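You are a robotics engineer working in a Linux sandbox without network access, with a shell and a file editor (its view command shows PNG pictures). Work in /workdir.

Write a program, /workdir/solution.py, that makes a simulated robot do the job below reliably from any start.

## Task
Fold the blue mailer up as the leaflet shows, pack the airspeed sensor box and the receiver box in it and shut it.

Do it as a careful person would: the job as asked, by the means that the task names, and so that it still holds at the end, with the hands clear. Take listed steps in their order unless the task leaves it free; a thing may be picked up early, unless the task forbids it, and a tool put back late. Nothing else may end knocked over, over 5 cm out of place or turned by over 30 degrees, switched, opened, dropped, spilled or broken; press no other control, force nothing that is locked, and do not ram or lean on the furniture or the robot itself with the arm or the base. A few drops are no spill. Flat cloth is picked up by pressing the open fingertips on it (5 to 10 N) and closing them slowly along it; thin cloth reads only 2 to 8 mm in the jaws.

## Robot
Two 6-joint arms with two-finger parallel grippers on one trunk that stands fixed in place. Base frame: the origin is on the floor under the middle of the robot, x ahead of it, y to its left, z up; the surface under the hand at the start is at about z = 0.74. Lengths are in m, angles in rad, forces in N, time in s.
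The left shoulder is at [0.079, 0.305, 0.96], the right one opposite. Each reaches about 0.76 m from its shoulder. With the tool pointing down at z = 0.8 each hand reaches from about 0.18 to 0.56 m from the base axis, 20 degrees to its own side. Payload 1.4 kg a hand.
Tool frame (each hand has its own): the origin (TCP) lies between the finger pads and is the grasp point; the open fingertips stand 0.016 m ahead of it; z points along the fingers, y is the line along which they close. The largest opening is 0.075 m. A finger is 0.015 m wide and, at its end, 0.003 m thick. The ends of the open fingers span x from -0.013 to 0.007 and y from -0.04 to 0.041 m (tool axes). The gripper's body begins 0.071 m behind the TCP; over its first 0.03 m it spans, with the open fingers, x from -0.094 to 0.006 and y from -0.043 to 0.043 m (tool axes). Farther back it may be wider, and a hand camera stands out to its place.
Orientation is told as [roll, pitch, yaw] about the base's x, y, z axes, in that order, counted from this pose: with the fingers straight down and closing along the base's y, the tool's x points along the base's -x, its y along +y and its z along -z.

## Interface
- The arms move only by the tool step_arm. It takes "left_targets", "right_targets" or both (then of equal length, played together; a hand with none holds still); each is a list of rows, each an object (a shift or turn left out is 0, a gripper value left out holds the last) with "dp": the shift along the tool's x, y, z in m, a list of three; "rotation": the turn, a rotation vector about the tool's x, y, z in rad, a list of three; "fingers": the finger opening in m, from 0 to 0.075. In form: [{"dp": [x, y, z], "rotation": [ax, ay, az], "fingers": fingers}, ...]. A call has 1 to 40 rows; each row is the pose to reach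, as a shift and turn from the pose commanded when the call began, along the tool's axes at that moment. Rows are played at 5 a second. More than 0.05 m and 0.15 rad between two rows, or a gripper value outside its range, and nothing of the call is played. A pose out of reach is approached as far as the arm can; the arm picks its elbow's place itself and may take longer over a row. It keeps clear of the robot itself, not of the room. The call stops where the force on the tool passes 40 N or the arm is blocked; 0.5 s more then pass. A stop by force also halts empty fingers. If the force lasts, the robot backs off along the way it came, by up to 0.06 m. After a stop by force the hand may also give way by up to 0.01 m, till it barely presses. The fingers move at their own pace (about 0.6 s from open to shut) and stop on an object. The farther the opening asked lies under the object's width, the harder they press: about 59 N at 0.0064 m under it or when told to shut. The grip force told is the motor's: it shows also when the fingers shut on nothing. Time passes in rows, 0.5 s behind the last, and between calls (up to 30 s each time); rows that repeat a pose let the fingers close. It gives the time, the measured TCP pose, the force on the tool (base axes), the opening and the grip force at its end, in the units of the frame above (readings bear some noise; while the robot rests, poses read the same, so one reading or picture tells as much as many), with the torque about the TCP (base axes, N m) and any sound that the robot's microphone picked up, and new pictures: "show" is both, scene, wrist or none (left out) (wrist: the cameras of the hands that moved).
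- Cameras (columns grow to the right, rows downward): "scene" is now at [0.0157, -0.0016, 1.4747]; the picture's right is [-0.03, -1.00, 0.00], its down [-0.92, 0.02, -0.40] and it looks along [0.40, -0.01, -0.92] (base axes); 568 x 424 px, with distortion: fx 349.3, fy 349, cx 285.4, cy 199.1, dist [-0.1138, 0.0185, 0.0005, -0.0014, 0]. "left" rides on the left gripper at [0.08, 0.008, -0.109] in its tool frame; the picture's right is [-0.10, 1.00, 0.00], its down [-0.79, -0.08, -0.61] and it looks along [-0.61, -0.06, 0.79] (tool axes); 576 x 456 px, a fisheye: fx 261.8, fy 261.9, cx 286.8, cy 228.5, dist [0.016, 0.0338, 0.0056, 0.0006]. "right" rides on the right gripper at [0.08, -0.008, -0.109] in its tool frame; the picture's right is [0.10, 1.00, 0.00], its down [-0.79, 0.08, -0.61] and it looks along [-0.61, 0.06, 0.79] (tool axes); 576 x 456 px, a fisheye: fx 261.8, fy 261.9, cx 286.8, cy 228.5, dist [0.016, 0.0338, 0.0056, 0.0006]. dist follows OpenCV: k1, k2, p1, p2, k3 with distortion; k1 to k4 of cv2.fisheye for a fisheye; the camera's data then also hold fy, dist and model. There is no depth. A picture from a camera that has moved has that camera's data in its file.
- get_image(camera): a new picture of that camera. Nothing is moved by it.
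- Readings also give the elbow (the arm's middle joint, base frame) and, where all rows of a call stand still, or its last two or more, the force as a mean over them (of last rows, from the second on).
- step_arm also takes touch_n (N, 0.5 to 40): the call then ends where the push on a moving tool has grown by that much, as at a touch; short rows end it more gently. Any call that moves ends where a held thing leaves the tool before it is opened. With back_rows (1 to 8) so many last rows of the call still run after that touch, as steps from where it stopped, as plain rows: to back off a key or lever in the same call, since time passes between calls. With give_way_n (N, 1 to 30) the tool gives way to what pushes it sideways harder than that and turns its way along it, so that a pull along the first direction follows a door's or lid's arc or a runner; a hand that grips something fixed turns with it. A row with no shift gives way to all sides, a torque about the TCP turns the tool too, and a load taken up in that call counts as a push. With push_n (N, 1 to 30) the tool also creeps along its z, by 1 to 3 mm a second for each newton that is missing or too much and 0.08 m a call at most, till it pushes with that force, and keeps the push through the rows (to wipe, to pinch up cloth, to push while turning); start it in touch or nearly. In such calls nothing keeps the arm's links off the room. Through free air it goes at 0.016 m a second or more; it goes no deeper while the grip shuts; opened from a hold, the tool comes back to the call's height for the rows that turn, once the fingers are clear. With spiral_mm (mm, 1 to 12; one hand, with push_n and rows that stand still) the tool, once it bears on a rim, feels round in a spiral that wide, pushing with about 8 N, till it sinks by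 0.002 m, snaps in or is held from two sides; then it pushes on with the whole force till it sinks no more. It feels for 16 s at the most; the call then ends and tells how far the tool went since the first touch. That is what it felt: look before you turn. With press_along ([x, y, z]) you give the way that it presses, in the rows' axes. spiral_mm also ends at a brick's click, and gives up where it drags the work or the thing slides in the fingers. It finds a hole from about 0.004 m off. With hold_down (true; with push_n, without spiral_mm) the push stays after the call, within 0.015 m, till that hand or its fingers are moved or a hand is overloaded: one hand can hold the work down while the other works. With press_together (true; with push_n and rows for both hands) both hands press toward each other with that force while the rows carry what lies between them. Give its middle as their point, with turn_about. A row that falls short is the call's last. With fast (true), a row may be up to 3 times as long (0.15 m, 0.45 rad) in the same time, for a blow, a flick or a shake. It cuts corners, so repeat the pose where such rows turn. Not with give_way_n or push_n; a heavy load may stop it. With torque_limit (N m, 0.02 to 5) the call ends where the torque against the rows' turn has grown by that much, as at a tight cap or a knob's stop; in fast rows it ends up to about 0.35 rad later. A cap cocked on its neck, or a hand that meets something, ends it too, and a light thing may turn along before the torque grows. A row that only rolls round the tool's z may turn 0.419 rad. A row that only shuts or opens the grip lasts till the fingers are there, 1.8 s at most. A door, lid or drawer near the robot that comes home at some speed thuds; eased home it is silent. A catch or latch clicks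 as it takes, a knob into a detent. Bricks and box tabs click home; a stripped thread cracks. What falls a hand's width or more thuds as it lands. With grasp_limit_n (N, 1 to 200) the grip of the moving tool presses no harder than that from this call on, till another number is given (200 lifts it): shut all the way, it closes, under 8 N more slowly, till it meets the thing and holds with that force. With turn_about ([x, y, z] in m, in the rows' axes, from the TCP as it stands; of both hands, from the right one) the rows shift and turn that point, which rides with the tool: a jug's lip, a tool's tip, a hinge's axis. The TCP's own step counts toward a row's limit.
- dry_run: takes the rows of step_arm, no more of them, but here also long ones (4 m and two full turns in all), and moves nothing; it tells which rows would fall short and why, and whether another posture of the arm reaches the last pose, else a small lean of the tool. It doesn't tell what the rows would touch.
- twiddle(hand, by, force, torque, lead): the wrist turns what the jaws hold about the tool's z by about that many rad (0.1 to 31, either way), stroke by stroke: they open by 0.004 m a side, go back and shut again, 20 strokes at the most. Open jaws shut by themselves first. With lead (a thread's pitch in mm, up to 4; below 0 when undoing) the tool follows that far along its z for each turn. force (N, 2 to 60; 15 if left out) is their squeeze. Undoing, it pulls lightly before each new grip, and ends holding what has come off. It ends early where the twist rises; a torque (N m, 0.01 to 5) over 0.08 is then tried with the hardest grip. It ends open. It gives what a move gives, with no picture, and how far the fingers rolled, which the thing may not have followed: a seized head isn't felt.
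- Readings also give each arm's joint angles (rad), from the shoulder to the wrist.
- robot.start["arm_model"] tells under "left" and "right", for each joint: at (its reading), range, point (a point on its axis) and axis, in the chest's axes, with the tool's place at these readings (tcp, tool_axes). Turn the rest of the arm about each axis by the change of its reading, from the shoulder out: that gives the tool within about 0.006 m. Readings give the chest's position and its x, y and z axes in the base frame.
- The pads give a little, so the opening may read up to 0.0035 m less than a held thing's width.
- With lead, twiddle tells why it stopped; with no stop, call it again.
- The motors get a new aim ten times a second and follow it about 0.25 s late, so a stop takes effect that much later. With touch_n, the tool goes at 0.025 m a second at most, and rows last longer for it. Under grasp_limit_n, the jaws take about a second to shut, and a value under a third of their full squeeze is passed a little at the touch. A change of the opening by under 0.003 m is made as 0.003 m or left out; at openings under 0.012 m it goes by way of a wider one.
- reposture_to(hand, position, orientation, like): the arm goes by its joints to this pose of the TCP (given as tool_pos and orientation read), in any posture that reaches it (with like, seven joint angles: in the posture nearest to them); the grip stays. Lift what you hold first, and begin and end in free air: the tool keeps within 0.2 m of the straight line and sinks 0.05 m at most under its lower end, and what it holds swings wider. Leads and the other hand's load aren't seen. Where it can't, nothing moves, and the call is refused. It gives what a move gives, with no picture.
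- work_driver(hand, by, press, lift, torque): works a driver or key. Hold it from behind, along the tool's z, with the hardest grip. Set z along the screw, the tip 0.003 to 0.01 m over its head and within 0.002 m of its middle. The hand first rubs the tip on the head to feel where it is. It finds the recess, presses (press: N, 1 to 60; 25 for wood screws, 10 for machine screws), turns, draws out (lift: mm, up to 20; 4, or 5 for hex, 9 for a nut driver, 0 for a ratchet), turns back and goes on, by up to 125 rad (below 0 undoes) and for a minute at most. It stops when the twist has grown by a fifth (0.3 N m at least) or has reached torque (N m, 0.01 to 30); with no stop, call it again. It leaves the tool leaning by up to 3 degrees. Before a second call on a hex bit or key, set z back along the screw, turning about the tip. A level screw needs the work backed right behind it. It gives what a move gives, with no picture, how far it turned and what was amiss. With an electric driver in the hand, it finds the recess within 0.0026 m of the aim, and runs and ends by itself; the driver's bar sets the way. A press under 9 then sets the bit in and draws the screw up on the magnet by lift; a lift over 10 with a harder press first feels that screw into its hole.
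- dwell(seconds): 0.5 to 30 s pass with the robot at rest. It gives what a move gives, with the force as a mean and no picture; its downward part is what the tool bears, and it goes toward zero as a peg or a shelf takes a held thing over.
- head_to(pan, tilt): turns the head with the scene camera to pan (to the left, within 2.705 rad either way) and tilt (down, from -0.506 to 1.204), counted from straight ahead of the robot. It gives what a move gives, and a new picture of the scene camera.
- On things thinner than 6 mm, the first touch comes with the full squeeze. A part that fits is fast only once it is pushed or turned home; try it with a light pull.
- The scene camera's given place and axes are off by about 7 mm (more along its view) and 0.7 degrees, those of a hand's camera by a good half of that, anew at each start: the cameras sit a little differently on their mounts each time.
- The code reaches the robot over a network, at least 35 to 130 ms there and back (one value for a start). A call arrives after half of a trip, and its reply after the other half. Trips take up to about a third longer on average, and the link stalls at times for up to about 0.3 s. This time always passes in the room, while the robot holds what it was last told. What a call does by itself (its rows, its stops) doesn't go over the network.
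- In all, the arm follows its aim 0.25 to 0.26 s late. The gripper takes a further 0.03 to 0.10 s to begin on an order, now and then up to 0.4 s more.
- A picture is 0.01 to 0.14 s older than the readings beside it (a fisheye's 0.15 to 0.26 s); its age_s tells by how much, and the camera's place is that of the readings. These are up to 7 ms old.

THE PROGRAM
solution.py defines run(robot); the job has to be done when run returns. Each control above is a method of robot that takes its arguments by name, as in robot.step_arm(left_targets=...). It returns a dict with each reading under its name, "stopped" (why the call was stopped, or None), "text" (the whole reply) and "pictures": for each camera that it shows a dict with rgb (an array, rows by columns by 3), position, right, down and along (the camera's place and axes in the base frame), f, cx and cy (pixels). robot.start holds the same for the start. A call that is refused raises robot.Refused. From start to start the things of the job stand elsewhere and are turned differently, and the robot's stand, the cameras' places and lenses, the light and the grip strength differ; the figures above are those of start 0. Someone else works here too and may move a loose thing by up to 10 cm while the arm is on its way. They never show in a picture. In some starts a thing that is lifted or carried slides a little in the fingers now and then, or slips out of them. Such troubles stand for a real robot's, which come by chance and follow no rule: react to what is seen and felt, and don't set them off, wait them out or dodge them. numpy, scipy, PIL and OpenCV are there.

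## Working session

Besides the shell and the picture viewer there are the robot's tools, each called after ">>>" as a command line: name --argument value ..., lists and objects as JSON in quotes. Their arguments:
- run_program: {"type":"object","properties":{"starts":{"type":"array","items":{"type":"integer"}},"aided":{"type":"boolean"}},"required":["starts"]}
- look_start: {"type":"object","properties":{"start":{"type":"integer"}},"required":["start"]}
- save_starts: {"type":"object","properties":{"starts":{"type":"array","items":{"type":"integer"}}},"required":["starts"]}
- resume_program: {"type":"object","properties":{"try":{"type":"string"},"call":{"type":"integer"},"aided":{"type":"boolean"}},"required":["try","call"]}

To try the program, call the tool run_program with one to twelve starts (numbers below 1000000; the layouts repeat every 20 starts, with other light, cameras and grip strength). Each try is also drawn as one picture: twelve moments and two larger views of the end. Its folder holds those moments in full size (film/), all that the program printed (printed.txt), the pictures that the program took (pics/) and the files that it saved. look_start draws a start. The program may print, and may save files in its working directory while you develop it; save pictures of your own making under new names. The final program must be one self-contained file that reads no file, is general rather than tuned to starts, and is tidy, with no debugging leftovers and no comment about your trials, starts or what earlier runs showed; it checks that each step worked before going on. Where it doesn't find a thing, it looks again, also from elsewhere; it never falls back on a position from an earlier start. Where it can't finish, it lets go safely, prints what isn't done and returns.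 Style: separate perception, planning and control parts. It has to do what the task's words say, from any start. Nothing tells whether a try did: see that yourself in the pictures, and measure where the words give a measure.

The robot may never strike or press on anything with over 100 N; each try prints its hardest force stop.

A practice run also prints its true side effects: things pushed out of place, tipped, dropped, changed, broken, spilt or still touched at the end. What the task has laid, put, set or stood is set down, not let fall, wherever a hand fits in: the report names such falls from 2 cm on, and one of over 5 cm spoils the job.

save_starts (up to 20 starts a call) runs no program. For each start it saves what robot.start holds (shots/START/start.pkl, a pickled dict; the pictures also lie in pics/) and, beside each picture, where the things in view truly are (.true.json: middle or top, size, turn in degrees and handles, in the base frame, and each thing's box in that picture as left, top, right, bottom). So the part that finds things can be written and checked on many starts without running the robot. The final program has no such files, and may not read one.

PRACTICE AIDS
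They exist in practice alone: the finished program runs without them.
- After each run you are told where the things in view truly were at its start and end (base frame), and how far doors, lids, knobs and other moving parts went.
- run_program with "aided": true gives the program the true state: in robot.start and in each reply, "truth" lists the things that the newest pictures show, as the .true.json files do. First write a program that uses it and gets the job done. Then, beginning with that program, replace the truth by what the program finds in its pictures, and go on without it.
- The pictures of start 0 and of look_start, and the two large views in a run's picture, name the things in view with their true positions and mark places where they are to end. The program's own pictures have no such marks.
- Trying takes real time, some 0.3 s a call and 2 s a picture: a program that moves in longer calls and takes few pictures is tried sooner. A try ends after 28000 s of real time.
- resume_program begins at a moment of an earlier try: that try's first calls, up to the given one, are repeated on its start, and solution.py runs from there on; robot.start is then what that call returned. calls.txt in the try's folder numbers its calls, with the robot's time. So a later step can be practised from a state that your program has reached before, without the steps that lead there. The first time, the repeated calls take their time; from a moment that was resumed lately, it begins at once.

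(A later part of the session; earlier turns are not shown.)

View /workdir/tmp/a.png

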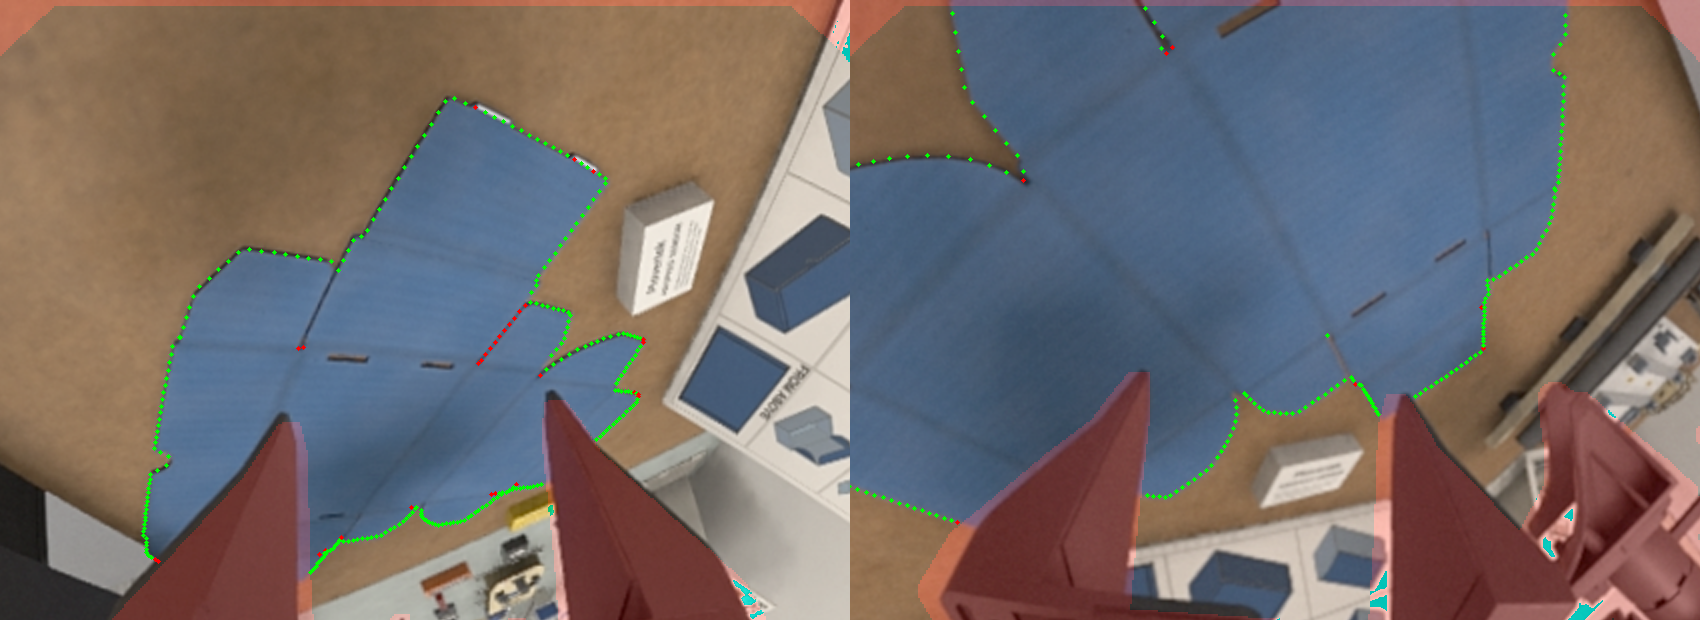

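```bash
cd /workdir; ls -la src dev tmp; wc -l src/*.py dev/*.py
```

```text
dev:
total 104
drwxr-xr-x 3 agent agent  4096 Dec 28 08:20 .
drwxr-xr-x 9 agent agent  4096 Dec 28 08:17 ..
drwxr-xr-x 2 agent agent  4096 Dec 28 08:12 __pycache__
-rw-r--r-- 1 agent agent  1137 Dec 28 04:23 cam.py
-rw-r--r-- 1 agent agent  5685 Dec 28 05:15 geo.py
-rw-r--r-- 1 agent agent  1213 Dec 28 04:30 gripview.py
-rw-r--r-- 1 agent agent  3417 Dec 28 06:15 h.py
-rw-r--r-- 1 agent agent  1730 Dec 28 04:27 kcal.py
-rw-r--r-- 1 agent agent  9745 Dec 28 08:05 lib.py
-rw-r--r-- 1 agent agent  2133 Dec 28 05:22 mock.py
-rw-r--r-- 1 agent agent   384 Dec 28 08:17 mock2.py
-rw-r--r-- 1 agent agent   671 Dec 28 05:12 mos.py
-rw-r--r-- 1 agent agent  7495 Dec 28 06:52 ops.py
-rw-r--r-- 1 agent agent  2302 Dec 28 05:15 opt.py
-rw-r--r-- 1 agent agent  3378 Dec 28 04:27 outl.py
-rw-r--r-- 1 agent agent  1070 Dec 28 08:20 real.py
-rw-r--r-- 1 agent agent 11874 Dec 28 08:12 seq.py
-rw-r--r-- 1 agent agent  1202 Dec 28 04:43 stiff.py
-rw-r--r-- 1 agent agent   741 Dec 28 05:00 tips.py
-rw-r--r-- 1 agent agent   477 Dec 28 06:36 wr.py

src:
total 48
drwxr-xr-x 2 agent agent  4096 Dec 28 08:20 .
drwxr-xr-x 9 agent agent  4096 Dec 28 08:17 ..
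-rw-r--r-- 1 agent agent  2443 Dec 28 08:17 p1_geometry.py
-rw-r--r-- 1 agent agent  6902 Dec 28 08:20 p2_models.py
-rw-r--r-- 1 agent agent 13661 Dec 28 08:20 p3_vision.py
-rw-r--r-- 1 agent agent  9386 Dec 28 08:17 p4_arms.py

tmp:
total 11500
drwxr-xr-x 2 agent agent    4096 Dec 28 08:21 .
drwxr-xr-x 9 agent agent    4096 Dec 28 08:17 ..
-rw-r--r-- 1 agent agent 1064639 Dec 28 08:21 a.png
-rw-r--r-- 1 agent agent 1423211 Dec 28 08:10 b.png
-rw-r--r-- 1 agent agent   11938 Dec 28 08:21 cal.pkl
-rw-r--r-- 1 agent agent   26853 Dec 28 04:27 cal9.pkl
-rw-r--r-- 1 agent agent 2314345 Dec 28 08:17 log.pkl
-rw-r--r-- 1 agent agent 2327803 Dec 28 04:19 m0.png
-rw-r--r-- 1 agent agent 2332967 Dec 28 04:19 m1.png
-rw-r--r-- 1 agent agent 1123284 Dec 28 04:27 mean.png
-rw-r--r-- 1 agent agent 1095683 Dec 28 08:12 states.pkl
-rw-r--r-- 1 agent agent     475 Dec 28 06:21 t.py
-rw-r--r-- 1 agent agent     662 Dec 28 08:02 t1.py
-rw-r--r-- 1 agent agent     976 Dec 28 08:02 t2.py
-rw-r--r-- 1 agent agent     253 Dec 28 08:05 t3.py
-rw-r--r-- 1 agent agent     218 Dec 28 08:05 t4.py
-rw-r--r-- 1 agent agent     310 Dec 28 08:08 t5.py
-rw-r--r-- 1 agent agent     619 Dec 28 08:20 t6.py
   93 src/p1_geometry.py
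  162 src/p2_models.py
  243 src/p3_vision.py
  212 src/p4_arms.py
   24 dev/cam.py
   94 dev/geo.py
   20 dev/gripview.py
   58 dev/h.py
   30 dev/kcal.py
  178 dev/lib.py
   32 dev/mock.py
    7 dev/mock2.py
   10 dev/mos.py
  106 dev/ops.py
   37 dev/opt.py
   47 dev/outl.py
   20 dev/real.py
  178 dev/seq.py
   25 dev/stiff.py
   13 dev/tips.py
   10 dev/wr.py
 1599 total
```

```bash
cd /workdir; cat src/p1_geometry.py src/p2_models.py
```

```text
"""Folds a blue mailer, packs two small boxes in it and shuts it.

Lengths are in mm, angles in degrees and forces in N, unless stated otherwise.
The table frame is the base frame raised to the table top. The mailer frame lies under
the middle of the mailer's floor, with x towards the lid. Motions are planned for the
left hand and the left half of the mailer, and mirrored for the right.
"""
import re
from dataclasses import dataclass, field, replace

import cv2
import numpy as np
from numpy.linalg import inv, norm
from scipy.ndimage import map_coordinates
from scipy.spatial.transform import Rotation

HANDS = ("left", "right")
OTHER = {"left": "right", "right": "left"}
SIGN = {"left": 1, "right": -1}
TABLE_HEIGHT = 740.0


class Trouble(Exception):
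    """Something did not go as planned."""


# ----------------------------------------------------------------------------------------
# Geometry
# ----------------------------------------------------------------------------------------

X, Y, Z = np.eye(3)
FINGERS_DOWN = np.diag([-1.0, 1.0, -1.0])


def vec(*values):
    return np.array(values, float)


def cos_sin(angle):
    return np.cos(np.radians(angle)), np.sin(np.radians(angle))


def turn(vector):
    """Rotation matrix of a rotation vector."""
    return cv2.Rodrigues(np.radians(np.asarray(vector, float)))[0]


def turn_vector(matrix):
    return np.degrees(Rotation.from_matrix(matrix).as_rotvec())


def nearest_turn(matrix):
    u, _, vt = np.linalg.svd(np.asarray(matrix, float))
    return u @ vt


def frame(rotation=np.eye(3), origin=(0, 0, 0)):
    result = np.eye(4)
    result[:3, :3], result[:3, 3] = rotation, origin
    return result


def flat_frame(x, y, yaw):
    return frame(turn(yaw * Z), (x, y, 0))


def hinge_frame(point, axis, angle):
    rotation = turn(angle * axis)
    return frame(rotation, point - rotation @ point)


def apply(transform, points):
    return np.asarray(points, float) @ transform[:3, :3].T + transform[:3, 3]


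def twist(point, axis):
    """Spatial velocity of a turn by one degree about a line."""
    return np.radians(np.r_[axis, np.cross(point, axis)])


def slide(direction):
    """Spatial velocity of a shift by one mm."""
    return np.r_[0, 0, 0, direction]


def rectangle(x0, x1, y0, y1):
    return [(x0, y0), (x1, y0), (x1, y1), (x0, y1)]


def mirrored(half):
    """Whole outline from its left half."""
    return half + [(x, -y) for x, y in half[::-1]]

# ----------------------------------------------------------------------------------------
# Shapes of the mailer, the boxes and the hands
# ----------------------------------------------------------------------------------------

CARD = 2.6
WALL_X, SIDE_Y, WALL_HEIGHT = 56.4, 93.2, 63.1
LID_X, TUCK_X = 119.3, 229.2
EAR_Y, INNER_Y, INNER_END, WING_Y, WING_END = 90.0, 163.0, 223.6, 82.0, 136.0


@dataclass
class Panel:
    """A piece of the flat blank, hinged on its parent."""
    parent: str
    pivot: np.ndarray
    axis: np.ndarray
    outline: np.ndarray


def make_panels():
    """The floor, walls, lid and tuck, and the side panels named "left ear" and so on."""
    def panel(parent, x, y, axis, outline):
        return Panel(parent, vec(x, y, CARD / 2), axis, np.array(outline, float))

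    panels = {
        "floor": panel(None, 0, 0, Z, rectangle(-WALL_X, WALL_X, -SIDE_Y, SIDE_Y)),
        "front": panel("floor", -WALL_X, 0, Y, mirrored(
            [(-109.5, 2), (-112.4, 7), (-119.5, 10), (-119.5, EAR_Y), (-WALL_X, EAR_Y)])),
        "back": panel("floor", WALL_X, 0, -Y, rectangle(WALL_X, LID_X, -EAR_Y, EAR_Y)),
        "lid": panel("back", LID_X, 0, -Y, rectangle(LID_X, TUCK_X, -WING_Y, WING_Y)),
        "tuck": panel("lid", TUCK_X, 0, -Y, mirrored(
            [(TUCK_X, 77.6), (268, 77.6), (278, 75), (285.3, 67.6), (288, 57.6)])),
    }
    ear = [(59.6, EAR_Y), (117.2, EAR_Y), (115.6, 119), (101.2, 141.6), (60, 141.6)]
    wing = [(120.4, WING_Y), (126.8, 100), (135, 111.5), (144, 120), (156, 129), (168.8, WING_END),
            (204, WING_END), (223, 84), (223, WING_Y)]
    for side in HANDS:
        for name, parent, y, outline in (
                ("back ear", "back", EAR_Y, ear),
                ("front ear", "front", EAR_Y, [(-x, y) for x, y in ear]),
                ("outer", "floor", SIDE_Y, rectangle(-57.2, 57.2, SIDE_Y, 156.3)),
                ("top", side + " outer", 156.3, rectangle(-53.4, 53.4, 156.3, INNER_Y)),
                ("inner", side + " top", INNER_Y,
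                 [(-53.4, INNER_Y), (53.4, INNER_Y), (50.6, INNER_END), (-50.6, INNER_END)]),
                ("wing", "lid", WING_Y, wing)):
            panels[f"{side} {name}"] = panel(parent, 0, SIGN[side] * y, SIGN[side] * X,
                                             np.array(outline) * [1, SIGN[side]])
    return panels


PANELS = make_panels()
PANEL_NUMBER = {name: number for number, name in enumerate(PANELS)}


def carried_by(crease):
    """Names of the panels that turn with a crease."""
    return [crease] + [name for child, panel in PANELS.items() if panel.parent == crease
                       for name in carried_by(child)]


def panel_frames(angles, pose=np.eye(4)):
    """For each panel, the frame that takes its points from the flat blank to where they are."""
    frames = {None: pose}
    for name, panel in PANELS.items():
        frames[name] = frames[panel.parent] @ hinge_frame(panel.pivot, panel.axis, angles.get(name, 0))
    return {name: frames[name] for name in PANELS}


class Blank:
    """The flat blank as a map of its panels and as points along their edges."""
    CORNER = vec(-130, -235)

    def __init__(self):
        self.map = np.full((860, 940), -1, np.int16)
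        points, normals, owners = [], [], []
        for number, panel in enumerate(PANELS.values()):
            corners = panel.outline
            cv2.fillPoly(self.map, [np.int32(2 * (corners - self.CORNER))[:, ::-1]], number)
            way = np.sign(cv2.contourArea(np.float32(corners), oriented=True))
            for a, b in zip(corners, np.roll(corners, -1, 0)):
                count = int(norm(b - a) / 5)
                for t in (np.arange(count) + 0.5) / max(count, 1):
                    points.append([*(a + t * (b - a)), CARD / 2])
                    normals.append(way * vec(b[1] - a[1], a[0] - b[0], 0) / norm(b - a))
                    owners.append(number)
        self.points, self.normals, self.owners = np.array(points), np.array(normals), np.array(owners)
        self.cut = self.panel_at(self.points + 1.2 * self.normals) < 0
        self.rims = [np.array([[*(a + t * (b - a)), CARD / 2]
                               for a, b in zip(panel.outline, np.roll(panel.outline, -1, 0))
                               for t in np.arange(0, 1, 1 / (1 + int(norm(b - a) / 25)))])
                     for panel in PANELS.values()]

    def panel_at(self, points):
        cell = np.clip(2 * (points[:, :2] - self.CORNER), 0, np.array(self.map.shape) - 1).astype(int)
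        return self.map[cell[:, 0], cell[:, 1]]

    def depth(self, frames, eye, points):
        """How far along the ray to each point the first panel is met; 1 is at the point."""
        nearest = np.full(len(points), np.inf)
        for number, placed in enumerate(frames.values()):
            origin = apply(inv(placed), eye)
            rays = (points - eye) @ placed[:3, :3]
            along = (CARD / 2 - origin[2]) / (rays[:, 2] + 1e-9)
            hit = (along > 0) & (self.panel_at(origin + along[:, None] * rays) == number)
            nearest = np.where(hit, np.minimum(nearest, along), nearest)
        return nearest


BLANK = Blank()


@dataclass
class Mailer:
    """Where the mailer is (x, y, yaw) and how far each crease is folded."""
    place: np.ndarray
    angles: dict = field(default_factory=dict)

    @property
    def pose(self):
        return flat_frame(*self.place)

    @property
    def frames(self):
        return panel_frames(self.angles, self.pose)

    def __getitem__(self, crease):
        return self.angles.get(crease, 0.0)

    def folded(self, angles):
        return Mailer(self.place, {**self.angles, **angles})

    def faces(self):
        return [apply(placed, rim) for placed, rim in zip(self.frames.values(), BLANK.rims)]


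@dataclass
class Item:
    """A box to be packed; its place is x, y and the yaw of its long side."""
    name: str
    colour: str
    size: np.ndarray
    place: np.ndarray = None

    def corners(self, place):
        return apply(flat_frame(*place), block(*(self.size[0] / 2 * vec(-1, 1)),
                                               *(self.size[1] / 2 * vec(-1, 1)), 0, self.size[2]))


def block(x0, x1, y0, y1, z0, z1):
    return np.array([(x, y, z) for x in (x0, x1) for y in (y0, y1) for z in (z0, z1)], float)


def hand_parts(opening):
    """Convex pieces of a hand, in its tool frame."""
    parts = [block(-94, 6, -43, 43, -101, -71), block(-77, -11, -33, 33, -270, -101)]
    for sign in (1, -1):
        sections = [[(x, sign * (opening / 2 + y), z) for x in (x0, x1) for y in (0, thickness)]
                    for z, x0, x1, thickness in ((14, -8, 3, 2.5), (-12, -29, 4, 6), (-42, -55, 6, 17),
                                                 (-58, -99, 7, 23), (-72, -99, 8, 23))]
        parts += [np.array(a + b, float) for a, b in zip(sections, sections[1:])]
    return parts
```

```bash
cd /workdir; cat src/p3_vision.py
```

```text
# ----------------------------------------------------------------------------------------
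# Perception
# ----------------------------------------------------------------------------------------

JOINT_PLAY = vec(0.1, 0.12, 0.15, 0.3, 0.3, 0.3)      # scatter of the true joints from view to view
OFFSET_SPREAD = vec(2, 2, 2, 3, 3, 3)
MOUNT_SPREAD = vec(3, 3, 3, 0.4, 0.4, 0.4)


class View:
    """One picture of a hand camera, with the arms as they stood."""

    def __init__(self, arms, hand):
        picture = arms.reply["pictures"][hand]
        self.arm, self.picture = arms[hand], picture
        self.joints, self.play = self.arm.joints, np.zeros(6)
        axes = nearest_turn(np.transpose([picture["right"], picture["down"], picture["along"]]))
        self.on_tool = inv(self.arm.reading) @ frame(axes, 1000 * np.array(picture["position"]) - TABLE_HEIGHT * Z)
        self.stance = [(arm, arm.joints, arm.opening) for arm in arms.arm.values()]
        red, green, blue = np.moveaxis(cv2.GaussianBlur(picture["rgb"].astype(np.float32), (0, 0), 0.7), 2, 0)
        self.contrast = blue - red
        self.blueness = (blue - red) / (blue + red + 10)
        self.yellowness = (green - blue) / (green + blue + 10)
        self.redness = (red - green) / (red + green + 10)
        self.brightness = (red + green + blue) / 3
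        self.locate()
        self.mask_robot()

    def locate(self):
        """Places the camera by the arm's calibration."""
        arm = self.arm
        tool, points, axes = arm.chain.forward(self.joints + arm.offsets + self.play)
        self.camera = tool @ self.on_tool @ frame(turn(arm.mount[3:]), arm.mount[:3])
        self.eye, own_axes = self.camera[:3, 3], self.camera[:3, :3].T
        self.joint_twists = np.array([twist(point, axis) for point, axis in zip(points, axes)])
        self.mount_twists = np.array([slide(axis) for axis in own_axes] + [twist(self.eye, axis) for axis in own_axes])

    def project(self, points):
        x, y, z = np.moveaxis((points - self.eye) @ self.camera[:3, :3], -1, 0)
        radius = np.hypot(x, y) + 1e-9
        angle = np.minimum(np.arctan2(radius, z), 1.7)
        lens = self.picture
        scale = angle * np.polyval([*lens["dist"][3::-1], 1], angle ** 2) / radius
        return np.stack([lens["f"] * x * scale + lens["cx"], lens["fy"] * y * scale + lens["cy"]], -1)

    def mask_robot(self):
        """Marks the pixels that show neither the robot nor the lens's dark rim."""
        usable = np.zeros(self.brightness.shape, np.uint8)
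        cv2.circle(usable, (int(self.picture["cx"]), int(self.picture["cy"])), 295, 1, -1)
        for arm, joints, opening in self.stance:
            tool = arm.chain.forward(joints + arm.offsets)[0]
            parts = hand_parts(opening) + ([] if arm is self.arm else [block(55, 105, -25, 25, -145, -95)])
            for part in parts:
                cloud = np.vstack([part] + [(part + np.roll(part, k, 0)) / 2 for k in range(1, 5)])
                cloud = apply(tool, cloud)
                cloud = cloud[(cloud - self.eye) @ self.camera[:3, 2] > 0]
                if len(cloud) > 2:
                    cv2.fillConvexPoly(usable, cv2.convexHull(np.int32(self.project(cloud))), 0)
        self.usable = cv2.erode(usable, np.ones((7, 7), np.uint8), borderValue=0).astype(np.float32)
        self.evidence = {}

    def share(self, colour):
        """For each pixel, from 0 to 1, whether it has that colour."""
        def ramp(values, low, high):
            return np.clip((values - low) / (high - low), 0, 1)

        if colour == "blue":
            return ramp(self.blueness, 0.1, 0.2)
        yellow = ramp(self.yellowness - 2.2 * self.redness, 0.0, 0.12) * ramp(self.yellowness, 0.15, 0.25)
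        if colour == "yellow":
            return yellow
        if colour == "brown":
            return ramp(-self.blueness, 0.14, 0.22) * (1 - yellow)
        return ramp(-np.abs(self.blueness + 0.03), -0.2, -0.13) * ramp(self.brightness, 35, 60)

    def agreement(self, colour, polygons):
        """Pixels of that colour under the polygons, less the others there."""
        if colour not in self.evidence:
            self.evidence[colour] = cv2.resize((2 * self.share(colour) - 1) * self.usable, None, fx=0.5, fy=0.5,
                                               interpolation=cv2.INTER_AREA)
        cover = np.zeros(self.evidence[colour].shape, np.uint8)
        for polygon in polygons:
            cv2.fillPoly(cover, [np.int32(8 * polygon - 4)], 1, shift=4)
        return float((cover * self.evidence[colour]).sum())

    def sample(self, image, pixels):
        return map_coordinates(image, [pixels[..., 1], pixels[..., 0]], order=1)

    def expected_edges(self, mailer, names):
        """Points of these panels at which a blue face should be seen to end, and their way across the edge."""
        frames = mailer.frames
        chosen = np.isin(BLANK.owners, [PANEL_NUMBER[name] for name in names])
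        owners, cut = BLANK.owners[chosen], BLANK.cut[chosen, None]
        placed = np.array(list(frames.values()))[owners]
        middle = np.einsum("nij,nj->ni", placed[:, :3, :3], BLANK.points[chosen]) + placed[:, :3, 3]
        outward = np.einsum("nij,nj->ni", placed[:, :3, :3], BLANK.normals[chosen])
        distance = norm(self.eye - middle, axis=1, keepdims=True)
        sight = (self.eye - middle) / distance
        facing = (placed[:, :3, 2] * sight).sum(1, keepdims=True)
        face = placed[:, :3, 2] * np.sign(facing)
        across = np.cross(np.cross(face, outward), sight)
        across /= norm(across, axis=1, keepdims=True) + 1e-9
        points = middle + CARD / 2 * np.where(cut, face, across)
        pixel = distance / self.picture["f"]
        open_view = BLANK.depth(frames, self.eye, points - 2 * pixel * across) > 1 - (3 + 3 / np.abs(facing[:, 0]).clip(0.2)) / distance[:, 0]
        beyond = BLANK.depth(frames, self.eye, points + 3 * pixel * across)
        rim_shows = cut[:, 0] & (CARD * (outward * sight).sum(1) > 1.3 * pixel[:, 0]) & (beyond > 1 - 4 / distance[:, 0])
        keep = open_view & (np.isinf(beyond) | rim_shows) & (np.abs(facing[:, 0]) > 0.12)
        keep &= self.sample(self.usable, self.project(points)) > 0.99
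        return points[keep], across[keep], np.cross(face, outward)[keep], owners[keep]

    def find_edges(self, mailer, reach, names=PANELS):
        """How many pixels beyond each expected edge the nearest real one lies (NaN for none),
        and how the expected one moves with a twist of its panel."""
        points, across, along, owners = self.expected_edges(mailer, names)
        pixels = self.project(points)
        slope = np.stack([self.project(points + 0.1 * axis) - pixels for axis in (X, Y, Z)], -1) / 0.1
        normal = np.einsum("nij,nj->ni", slope, along)[:, ::-1] * [1, -1]
        normal *= np.sign(np.einsum("ni,nij,nj->n", normal, slope, across))[:, None] / (norm(normal, axis=1, keepdims=True) + 1e-9)
        steps = np.arange(-reach - 3.0, reach + 3.5)
        lines = pixels[:, None] + steps[:, None] * normal[:, None]
        contrast, blue, usable = (self.sample(image, lines) for image in (self.contrast, self.blueness, self.usable))
        fall = contrast[:, :-2] - contrast[:, 2:]
        before, here, after = fall[:, 1:-3], fall[:, 2:-2], fall[:, 3:-1]
        inside, outside = blue[:, 1:-5], np.minimum(blue[:, 4:-2], blue[:, 5:-1])
        found = (here >= before) & (here > after) & (inside > 0.15) & (outside < 0.45 * inside) & (usable[:, 6:] > 0.99)
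        where = steps[3:-3] + 0.5 * (after - before) / np.maximum(2 * here - before - after, 1e-6)
        where = np.where(found, where, np.inf)
        offsets = where[np.arange(len(where)), np.abs(where).argmin(1)] if len(where) else np.zeros(0)
        gradient = np.einsum("ni,nij->nj", normal, slope)
        return np.where(np.isfinite(offsets), offsets, np.nan), np.hstack([np.cross(points, gradient), gradient]), owners


def climb(score, values, steps, rounds=4):
    """Pattern search for the highest score, halving the steps from round to round."""
    values, best = np.array(values, float), score(values)
    for scale in 0.5 ** np.arange(rounds):
        for _ in range(12):
            before = best
            for step in np.diag(steps) * scale:
                for trial in (values + step, values - step):
                    if (result := score(trial)) > best:
                        values, best = trial, result
                        break
            if best == before:
                break
    return values, best


def mailer_agreement(views, mailer):
    faces = mailer.faces()
    points, splits = np.vstack(faces), np.cumsum([len(face) for face in faces])[:-1]
    return sum(view.agreement("blue", np.split(view.project(points), splits)) for view in views)


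def fit_edges(views, mailer, spreads, reaches, calibrate=False):
    """Fits the mailer's place, the creases named in `spreads` and, if asked, the arms' calibration.

    Returns the mailer, the share of its expected edges that was seen, and each crease's uncertainty.
    """
    creases, first = list(spreads), mailer
    arms = list(dict.fromkeys(view.arm for view in views)) if calibrate else []
    spread = np.concatenate([[50, 50, 20], list(spreads.values())] + [np.r_[OFFSET_SPREAD, MOUNT_SPREAD] for _ in arms]
                            + [JOINT_PLAY for _ in views])
    arm_start = 3 + len(creases)
    view_start = arm_start + 12 * len(arms)
    values = np.concatenate([np.zeros(arm_start)] + [np.r_[arm.offsets, arm.mount] for arm in arms]
                            + [view.play for view in views])
    for reach in reaches:
        frames = mailer.frames
        place_twists = np.array([slide(X), slide(Y), twist(mailer.pose[:3, 3], Z)])
        rows, offsets = [], []
        for number, view in enumerate(views):
            found, wrench, owners = view.find_edges(mailer, reach)
            jacobian = np.zeros((len(found), len(values)))
            jacobian[:, :3] = wrench @ place_twists.T
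            for column, name in enumerate(creases, 3):
                hinge = twist(apply(frames[name], PANELS[name].pivot), frames[name][:3, :3] @ PANELS[name].axis)
                jacobian[:, column] = wrench @ hinge * np.isin(owners, [PANEL_NUMBER[n] for n in carried_by(name)])
            if calibrate:
                column = arm_start + 12 * arms.index(view.arm)
                jacobian[:, column:column + 12] = -wrench @ np.vstack([view.joint_twists, view.mount_twists]).T
            jacobian[:, view_start + 6 * number:][:, :6] = -wrench @ view.joint_twists.T
            rows.append(jacobian)
            offsets.append(found)
        offsets = np.concatenate(offsets)
        seen = ~np.isnan(offsets)
        jacobian, offsets = np.vstack(rows)[seen], offsets[seen]
        scale, step = max(reach / 4, 0.7), np.zeros(len(values))
        for _ in range(5):
            weight = 1 / (1 + ((offsets - jacobian @ step) / scale) ** 2) / (2 * scale) ** 2
            information = (jacobian.T * weight) @ jacobian + np.diag(spread ** -2.0)
            step = np.linalg.solve(information, (jacobian.T * weight) @ offsets - values / spread ** 2)
        values += step
        mailer = Mailer(first.place + values[:3], {**first.angles, **{
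            name: first[name] + change for name, change in zip(creases, values[3:])}})
        for arm, part in zip(arms, values[arm_start:view_start].reshape(-1, 12)):
            arm.offsets, arm.mount = part[:6].copy(), part[6:].copy()
        for view, play in zip(views, values[view_start:].reshape(-1, 6)):
            view.play = play.copy()
            view.locate()
    share = (np.abs(offsets - jacobian @ step) < 1.5).sum() / max(len(seen), 1)
    return mailer, share, dict(zip(creases, np.sqrt(np.diag(inv(information)))[3:]))


class TableMap:
    """A grid over the table in reach, onto which views are laid."""
    STEP = 4.0
    CORNER = vec(100, -480)

    def __init__(self):
        self.cells = np.dstack(np.meshgrid(np.arange(100, 760, self.STEP), np.arange(-480, 480, self.STEP), indexing="ij"))

    def votes(self, views, colours, height):
        """For each cell, the share of the views that show one of the colours at that height over it."""
        points = np.dstack([self.cells, np.full(self.cells.shape[:2], height)])
        total, count = 0, 0.02
        for view in views:
            pixels = view.project(points)
            weight = view.sample(view.usable, pixels) * ((view.eye[2] - height) / norm(view.eye - points, axis=2)) ** 2
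            total += weight * view.sample(np.minimum(sum(view.share(colour) for colour in colours), 1), pixels)
            count += weight
        return total / count


TABLE = TableMap()


def find_blank(views):
    """Finds the flat blank and, from its edges in all the views, calibrates both arms."""
    blue = TABLE.votes(views, ["blue"], CARD) > 0.6
    count, labels, stats, _ = cv2.connectedComponentsWithStats(blue.astype(np.uint8))
    if count < 2:
        raise Trouble("the mailer is not to be seen")
    middle = TABLE.cells[labels == 1 + stats[1:, cv2.CC_STAT_AREA].argmax()].mean(0)
    guesses = [vec(*(middle - 55 * np.array(cos_sin(yaw))), yaw) for yaw in range(-180, 180, 15)]
    guess = max(guesses, key=lambda place: mailer_agreement(views[:6], Mailer(place)))
    place, _ = climb(lambda place: mailer_agreement(views, Mailer(place)), guess, [16, 16, 6], rounds=2)
    mailer, _, _ = fit_edges(views, Mailer(place), {}, (40, 30, 20, 14, 10, 6), calibrate=True)
    for view in views:
        view.mask_robot()
    return fit_edges(views, mailer, {}, (8, 5, 3, 3), calibrate=True)[:2]
```

```bash
cd /workdir; cat src/p4_arms.py; cat dev/real.py; cat tmp/t6.py
```

```text
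# ----------------------------------------------------------------------------------------
# Control
# ----------------------------------------------------------------------------------------

DRIVEN_JOINTS = [0, 1, 3, 4, 5, 6]
JOINT_STIFFNESS = vec(80, 80, 80, 12, 12, 10) * 1000 * np.pi / 180   # N mm per degree
FINGER_END = 12.0


class Chain:
    """Kinematics of one arm in the table frame."""

    def __init__(self, start, hand):
        model = start["arm_model"][hand]
        chest = frame(nearest_turn(np.transpose(start["chest axes"])),
                      1000 * np.array(start["chest position"]) - TABLE_HEIGHT * Z)
        self.reference = np.degrees(model["at"])[DRIVEN_JOINTS]
        self.points = apply(chest, 1000 * np.array(model["point"])[DRIVEN_JOINTS])
        axes = np.array(model["axis"])[DRIVEN_JOINTS] @ chest[:3, :3].T
        self.axes = axes / norm(axes, axis=1, keepdims=True)
        self.tool = chest @ frame(nearest_turn(np.transpose(model["tool_axes"])),
                                  1000 * np.array(model["tcp"]))
        self.low, self.high = np.degrees(model["range"])[DRIVEN_JOINTS].T

    def forward(self, joints):
        """The tool frame, and a point and the direction of each joint axis."""
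        link, points, axes = np.eye(4), [], []
        for point, axis, angle in zip(self.points, self.axes, joints - self.reference):
            points.append(apply(link, point))
            axes.append(link[:3, :3] @ axis)
            link = link @ hinge_frame(point, axis, angle)
        return link @ self.tool, np.array(points), np.array(axes)

    def inverse(self, tool, joints, at=(0, 0, 0), margin=0.0):
        """Joints for a tool frame. Near a joint limit the tool leans so that its point `at` stays.

        Also returns how far that point misses and by how much the tool leans.
        """
        low, high = self.low + margin, self.high - margin
        low[2] += 2 * margin
        goal, weight = apply(tool, at), vec(1, 1, 1, 0.35, 0.35, 0.35)
        for _ in range(60):
            now, points, axes = self.forward(joints)
            point = apply(now, at)
            error = np.r_[goal - point, turn_vector(tool[:3, :3] @ now[:3, :3].T)]
            jacobian = np.vstack([np.radians(np.cross(axes, point - points)).T, axes.T])
            free = np.ones(6, bool)
            while True:
                moving = jacobian * weight[:, None] * free
                step = np.linalg.solve(moving.T @ moving + 1e-5 * np.eye(6), moving.T @ (error * weight))
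                stuck = ((joints <= low) & (step < 0)) | ((joints >= high) & (step > 0))
                if not stuck.any():
                    break
                free &= ~stuck
            step *= 15 / max(np.abs(step).max(), 15)
            before, joints = joints, np.clip(joints + step, low, high)
            if np.abs(joints - before).max() < 1e-3:
                break
        return joints, norm(error[:3]), norm(error[3:])


@dataclass
class Aim:
    """The tool's point `at` is to be at `point` and to exert `force` there."""
    point: np.ndarray
    attitude: np.ndarray
    opening: float = 0.0
    force: np.ndarray = field(default_factory=lambda: np.zeros(3))
    at: np.ndarray = field(default_factory=lambda: FINGER_END * Z)

    @property
    def tool(self):
        return frame(self.attitude, self.point - self.attitude @ self.at)

    def moved(self, transform):
        rotation = transform[:3, :3]
        return Aim(apply(transform, self.point), rotation @ self.attitude, self.opening,
                   rotation @ self.force, self.at)

    def for_hand(self, hand):
        flip = vec(1, SIGN[hand], 1)
        return Aim(self.point * flip, self.attitude * flip * flip[:, None], self.opening,
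                   self.force * flip, self.at * flip)

    def pushing(self, *force):
        return replace(self, force=vec(*force))

    def opened(self, opening):
        return replace(self, opening=opening)

    def shifted(self, *shift):
        """The same pose elsewhere, in free air."""
        return replace(self, point=self.point + shift, force=np.zeros(3))

    def backed(self, distance):
        return self.shifted(*(-distance * self.attitude[:, 2]))

    def rows_to(self, goal, stride):
        """Evenly spaced aims from here to the goal."""
        start = apply(self.tool, goal.at)
        swing = turn_vector(self.attitude.T @ goal.attitude)
        count = 1 + int(max(norm(goal.point - start) / stride, norm(swing) / 6.3,
                            norm((goal.tool - self.tool)[:3, 3]) / 35, norm(goal.force - self.force) / 3))
        return [Aim(start + t * (goal.point - start), self.attitude @ turn(t * swing),
                    self.opening + t * (goal.opening - self.opening),
                    self.force + t * (goal.force - self.force), goal.at)
                for t in np.arange(1, count + 1) / count]


def attitude(yaw=0, roll=0, pitch=0):
    """Yaw swings the camera from the robot's side outward, roll leans the hand outward
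    (at yaw 90 away from the robot) and pitch lowers the camera."""
    return turn(-yaw * Z) @ turn(-roll * X) @ turn(-pitch * Y) @ FINGERS_DOWN


def aim(x, y, z, yaw=0, roll=0, pitch=0, opening=0.0):
    return Aim(vec(x, y, z), attitude(yaw, roll, pitch), opening)


class Arm:
    """What is known of one arm: its last command, its readings and their errors."""

    def __init__(self, start, hand):
        self.hand, self.chain = hand, Chain(start, hand)
        self.offsets = np.zeros(6)        # true joint angles less the readings
        self.mount = np.zeros(6)          # shift and turn of the camera on its mount
        self.note(start)
        self.anchor()

    def note(self, reply):
        hand = self.hand
        self.reading = frame(Rotation.from_euler("xyz", reply[hand + "_orientation"]).as_matrix() @ FINGERS_DOWN,
                             1000 * np.array(reply[hand + "_tool_pos"]) - TABLE_HEIGHT * Z)
        rough = np.degrees(reply[hand + "_joint angles"])[DRIVEN_JOINTS]
        self.joints = self.chain.inverse(self.reading, rough, margin=-3)[0]
        self.opening = 1000 * reply[hand + "_gripper_width"]

    def anchor(self):
        """Takes the place where the arm is for the one that it was told."""
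        self.command, self.planned = self.reading, self.joints + self.offsets
        tool = self.tool
        self.aim = Aim(apply(tool, FINGER_END * Z), tool[:3, :3], float(np.clip(self.opening, 0, 75)))

    @property
    def tool(self):
        return self.chain.forward(self.joints + self.offsets)[0]

    @property
    def miss(self):
        return apply(self.tool, self.aim.at) - self.aim.point

    def commands(self, aims):
        """Frames to command so that the soft joints reach the aims and exert their forces."""
        joints, result = self.planned, []
        for row in aims:
            joints, miss, lean = self.chain.inverse(row.tool, joints, row.at, margin=6)
            if miss > 4 or lean > 25:
                raise Trouble(f"a place is out of the {self.hand} arm's reach")
            tool, points, axes = self.chain.forward(joints)
            torque = np.cross(axes, apply(tool, row.at) - points) @ row.force
            told = np.clip(joints - self.offsets + torque / JOINT_STIFFNESS, self.chain.low + 1, self.chain.high - 1)
            result.append((row, joints, self.chain.forward(told)[0]))
        return result


class Arms:
    """Plays aims, given in the table frame, on both arms."""

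    def __init__(self, robot):
        self.robot = robot
        self.arm = {hand: Arm(robot.start, hand) for hand in HANDS}
        self.reply = robot.start

    def __getitem__(self, hand):
        return self.arm[hand]

    def note(self, reply):
        self.reply = reply
        for arm in self.arm.values():
            arm.note(reply)

    def wait(self, seconds):
        self.note(self.robot.dwell(seconds=seconds))

    def play(self, paths, stride=30, rest=1, show="none", **options):
        """Moves each named hand through its aims and rests for some rows."""
        plans = {}
        for hand, aims in paths.items():
            rows = [self[hand].aim]
            for goal in aims:
                rows += rows[-1].rows_to(goal, stride)
            plans[hand] = self[hand].commands(rows[1:])
        count = max(map(len, plans.values())) + rest
        plans = {hand: plan + plan[-1:] * (count - len(plan)) for hand, plan in plans.items()}
        for first in range(0, count, 40):
            part = {hand: plan[first:first + 40] for hand, plan in plans.items()}
            self.send(part, show=show if first + 40 >= count else "none", **options)
        return self.reply

    def send(self, plans, **options):
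        for hand, plan in plans.items():
            origin = inv(self[hand].command)
            steps = [(row, origin @ command) for row, _, command in plan]
            options[hand + "_targets"] = [
                dict(dp=(step[:3, 3] / 1000).tolist(), rotation=np.radians(turn_vector(step[:3, :3])).tolist(),
                     fingers=float(np.clip(row.opening, 0, 75)) / 1000) for row, step in steps]
        self.note(self.robot.step_arm(**options))
        for hand, plan in plans.items():
            self[hand].aim, self[hand].planned, self[hand].command = plan[-1]
        if self.reply["stopped"]:
            raise Trouble(self.reply["stopped"])

import glob,pickle,time,sys,os
for f in sorted(glob.glob('/workdir/src/p*.py')): exec(compile(open(f).read(),f,'exec'))
np.set_printoptions(precision=2,suppress=True,linewidth=200)
class Still:
    def __init__(s,st): s.start=st
def tru(r,n):
    for t in r.get('truth',[]):
        if t['name']==n: return t
def overlay(view,mailer,reach=3,extra=()):
    im=cv2.resize((255*(view.picture['rgb'][...,::-1]/255.)**0.75).astype(np.uint8),None,fx=2,fy=2,interpolation=cv2.INTER_CUBIC)
    im[cv2.resize(view.usable,None,fx=2,fy=2)<0.5,2]+=50
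    p=view.expected_edges(mailer,PANELS)[0]; o=view.find_edges(mailer,reach)[0]
    for (u,v),d in zip(view.project(p),o): cv2.circle(im,(int(2*u+.5),int(2*v+.5)),2,(0,255,0) if abs(d)<1.5 else (0,0,255),-1)
    for P in extra: cv2.polylines(im,[cv2.convexHull(np.int32(2*view.project(P)))],True,(255,0,255))
    return im
def survey(s,run='077'):
    st,L=pickle.load(open(f'/workdir/runs/{run}_start{s}/log.pkl','rb')); A=Arms(Still(st)); V=[]
    for r,_ in L:
        A.note(r); V+=[View(A,h) for h in HANDS]
    return st,A,V
exec(open('/workdir/dev/real.py').read())
out={}
for s in (0,2,7,11,12,14):
    t0=time.time(); st,A,V=survey(s); t1=time.time(); m,sh=find_blank(V); t=tru(st,'blue mailer')
    print(s,'t %.1f %.1f'%(t1-t0,time.time()-t1),'share %.2f'%sh,m.place-[*(1000*np.array(t['centre'][:2])),t['yaw']+90])
    for h in HANDS: print('  ',A[h].offsets,A[h].mount,np.std([v.play for v in V if v.arm is A[h]],0))
    out[s]=(m,{h:(A[h].offsets,A[h].mount) for h in HANDS},[v.play for v in V])
    if s==12: cv2.imwrite('tmp/a.png',np.hstack([overlay(V[i],m)[:620,150:1000] for i in (6,9)]))
pickle.dump(out,open('tmp/cal.pkl','wb'))
```

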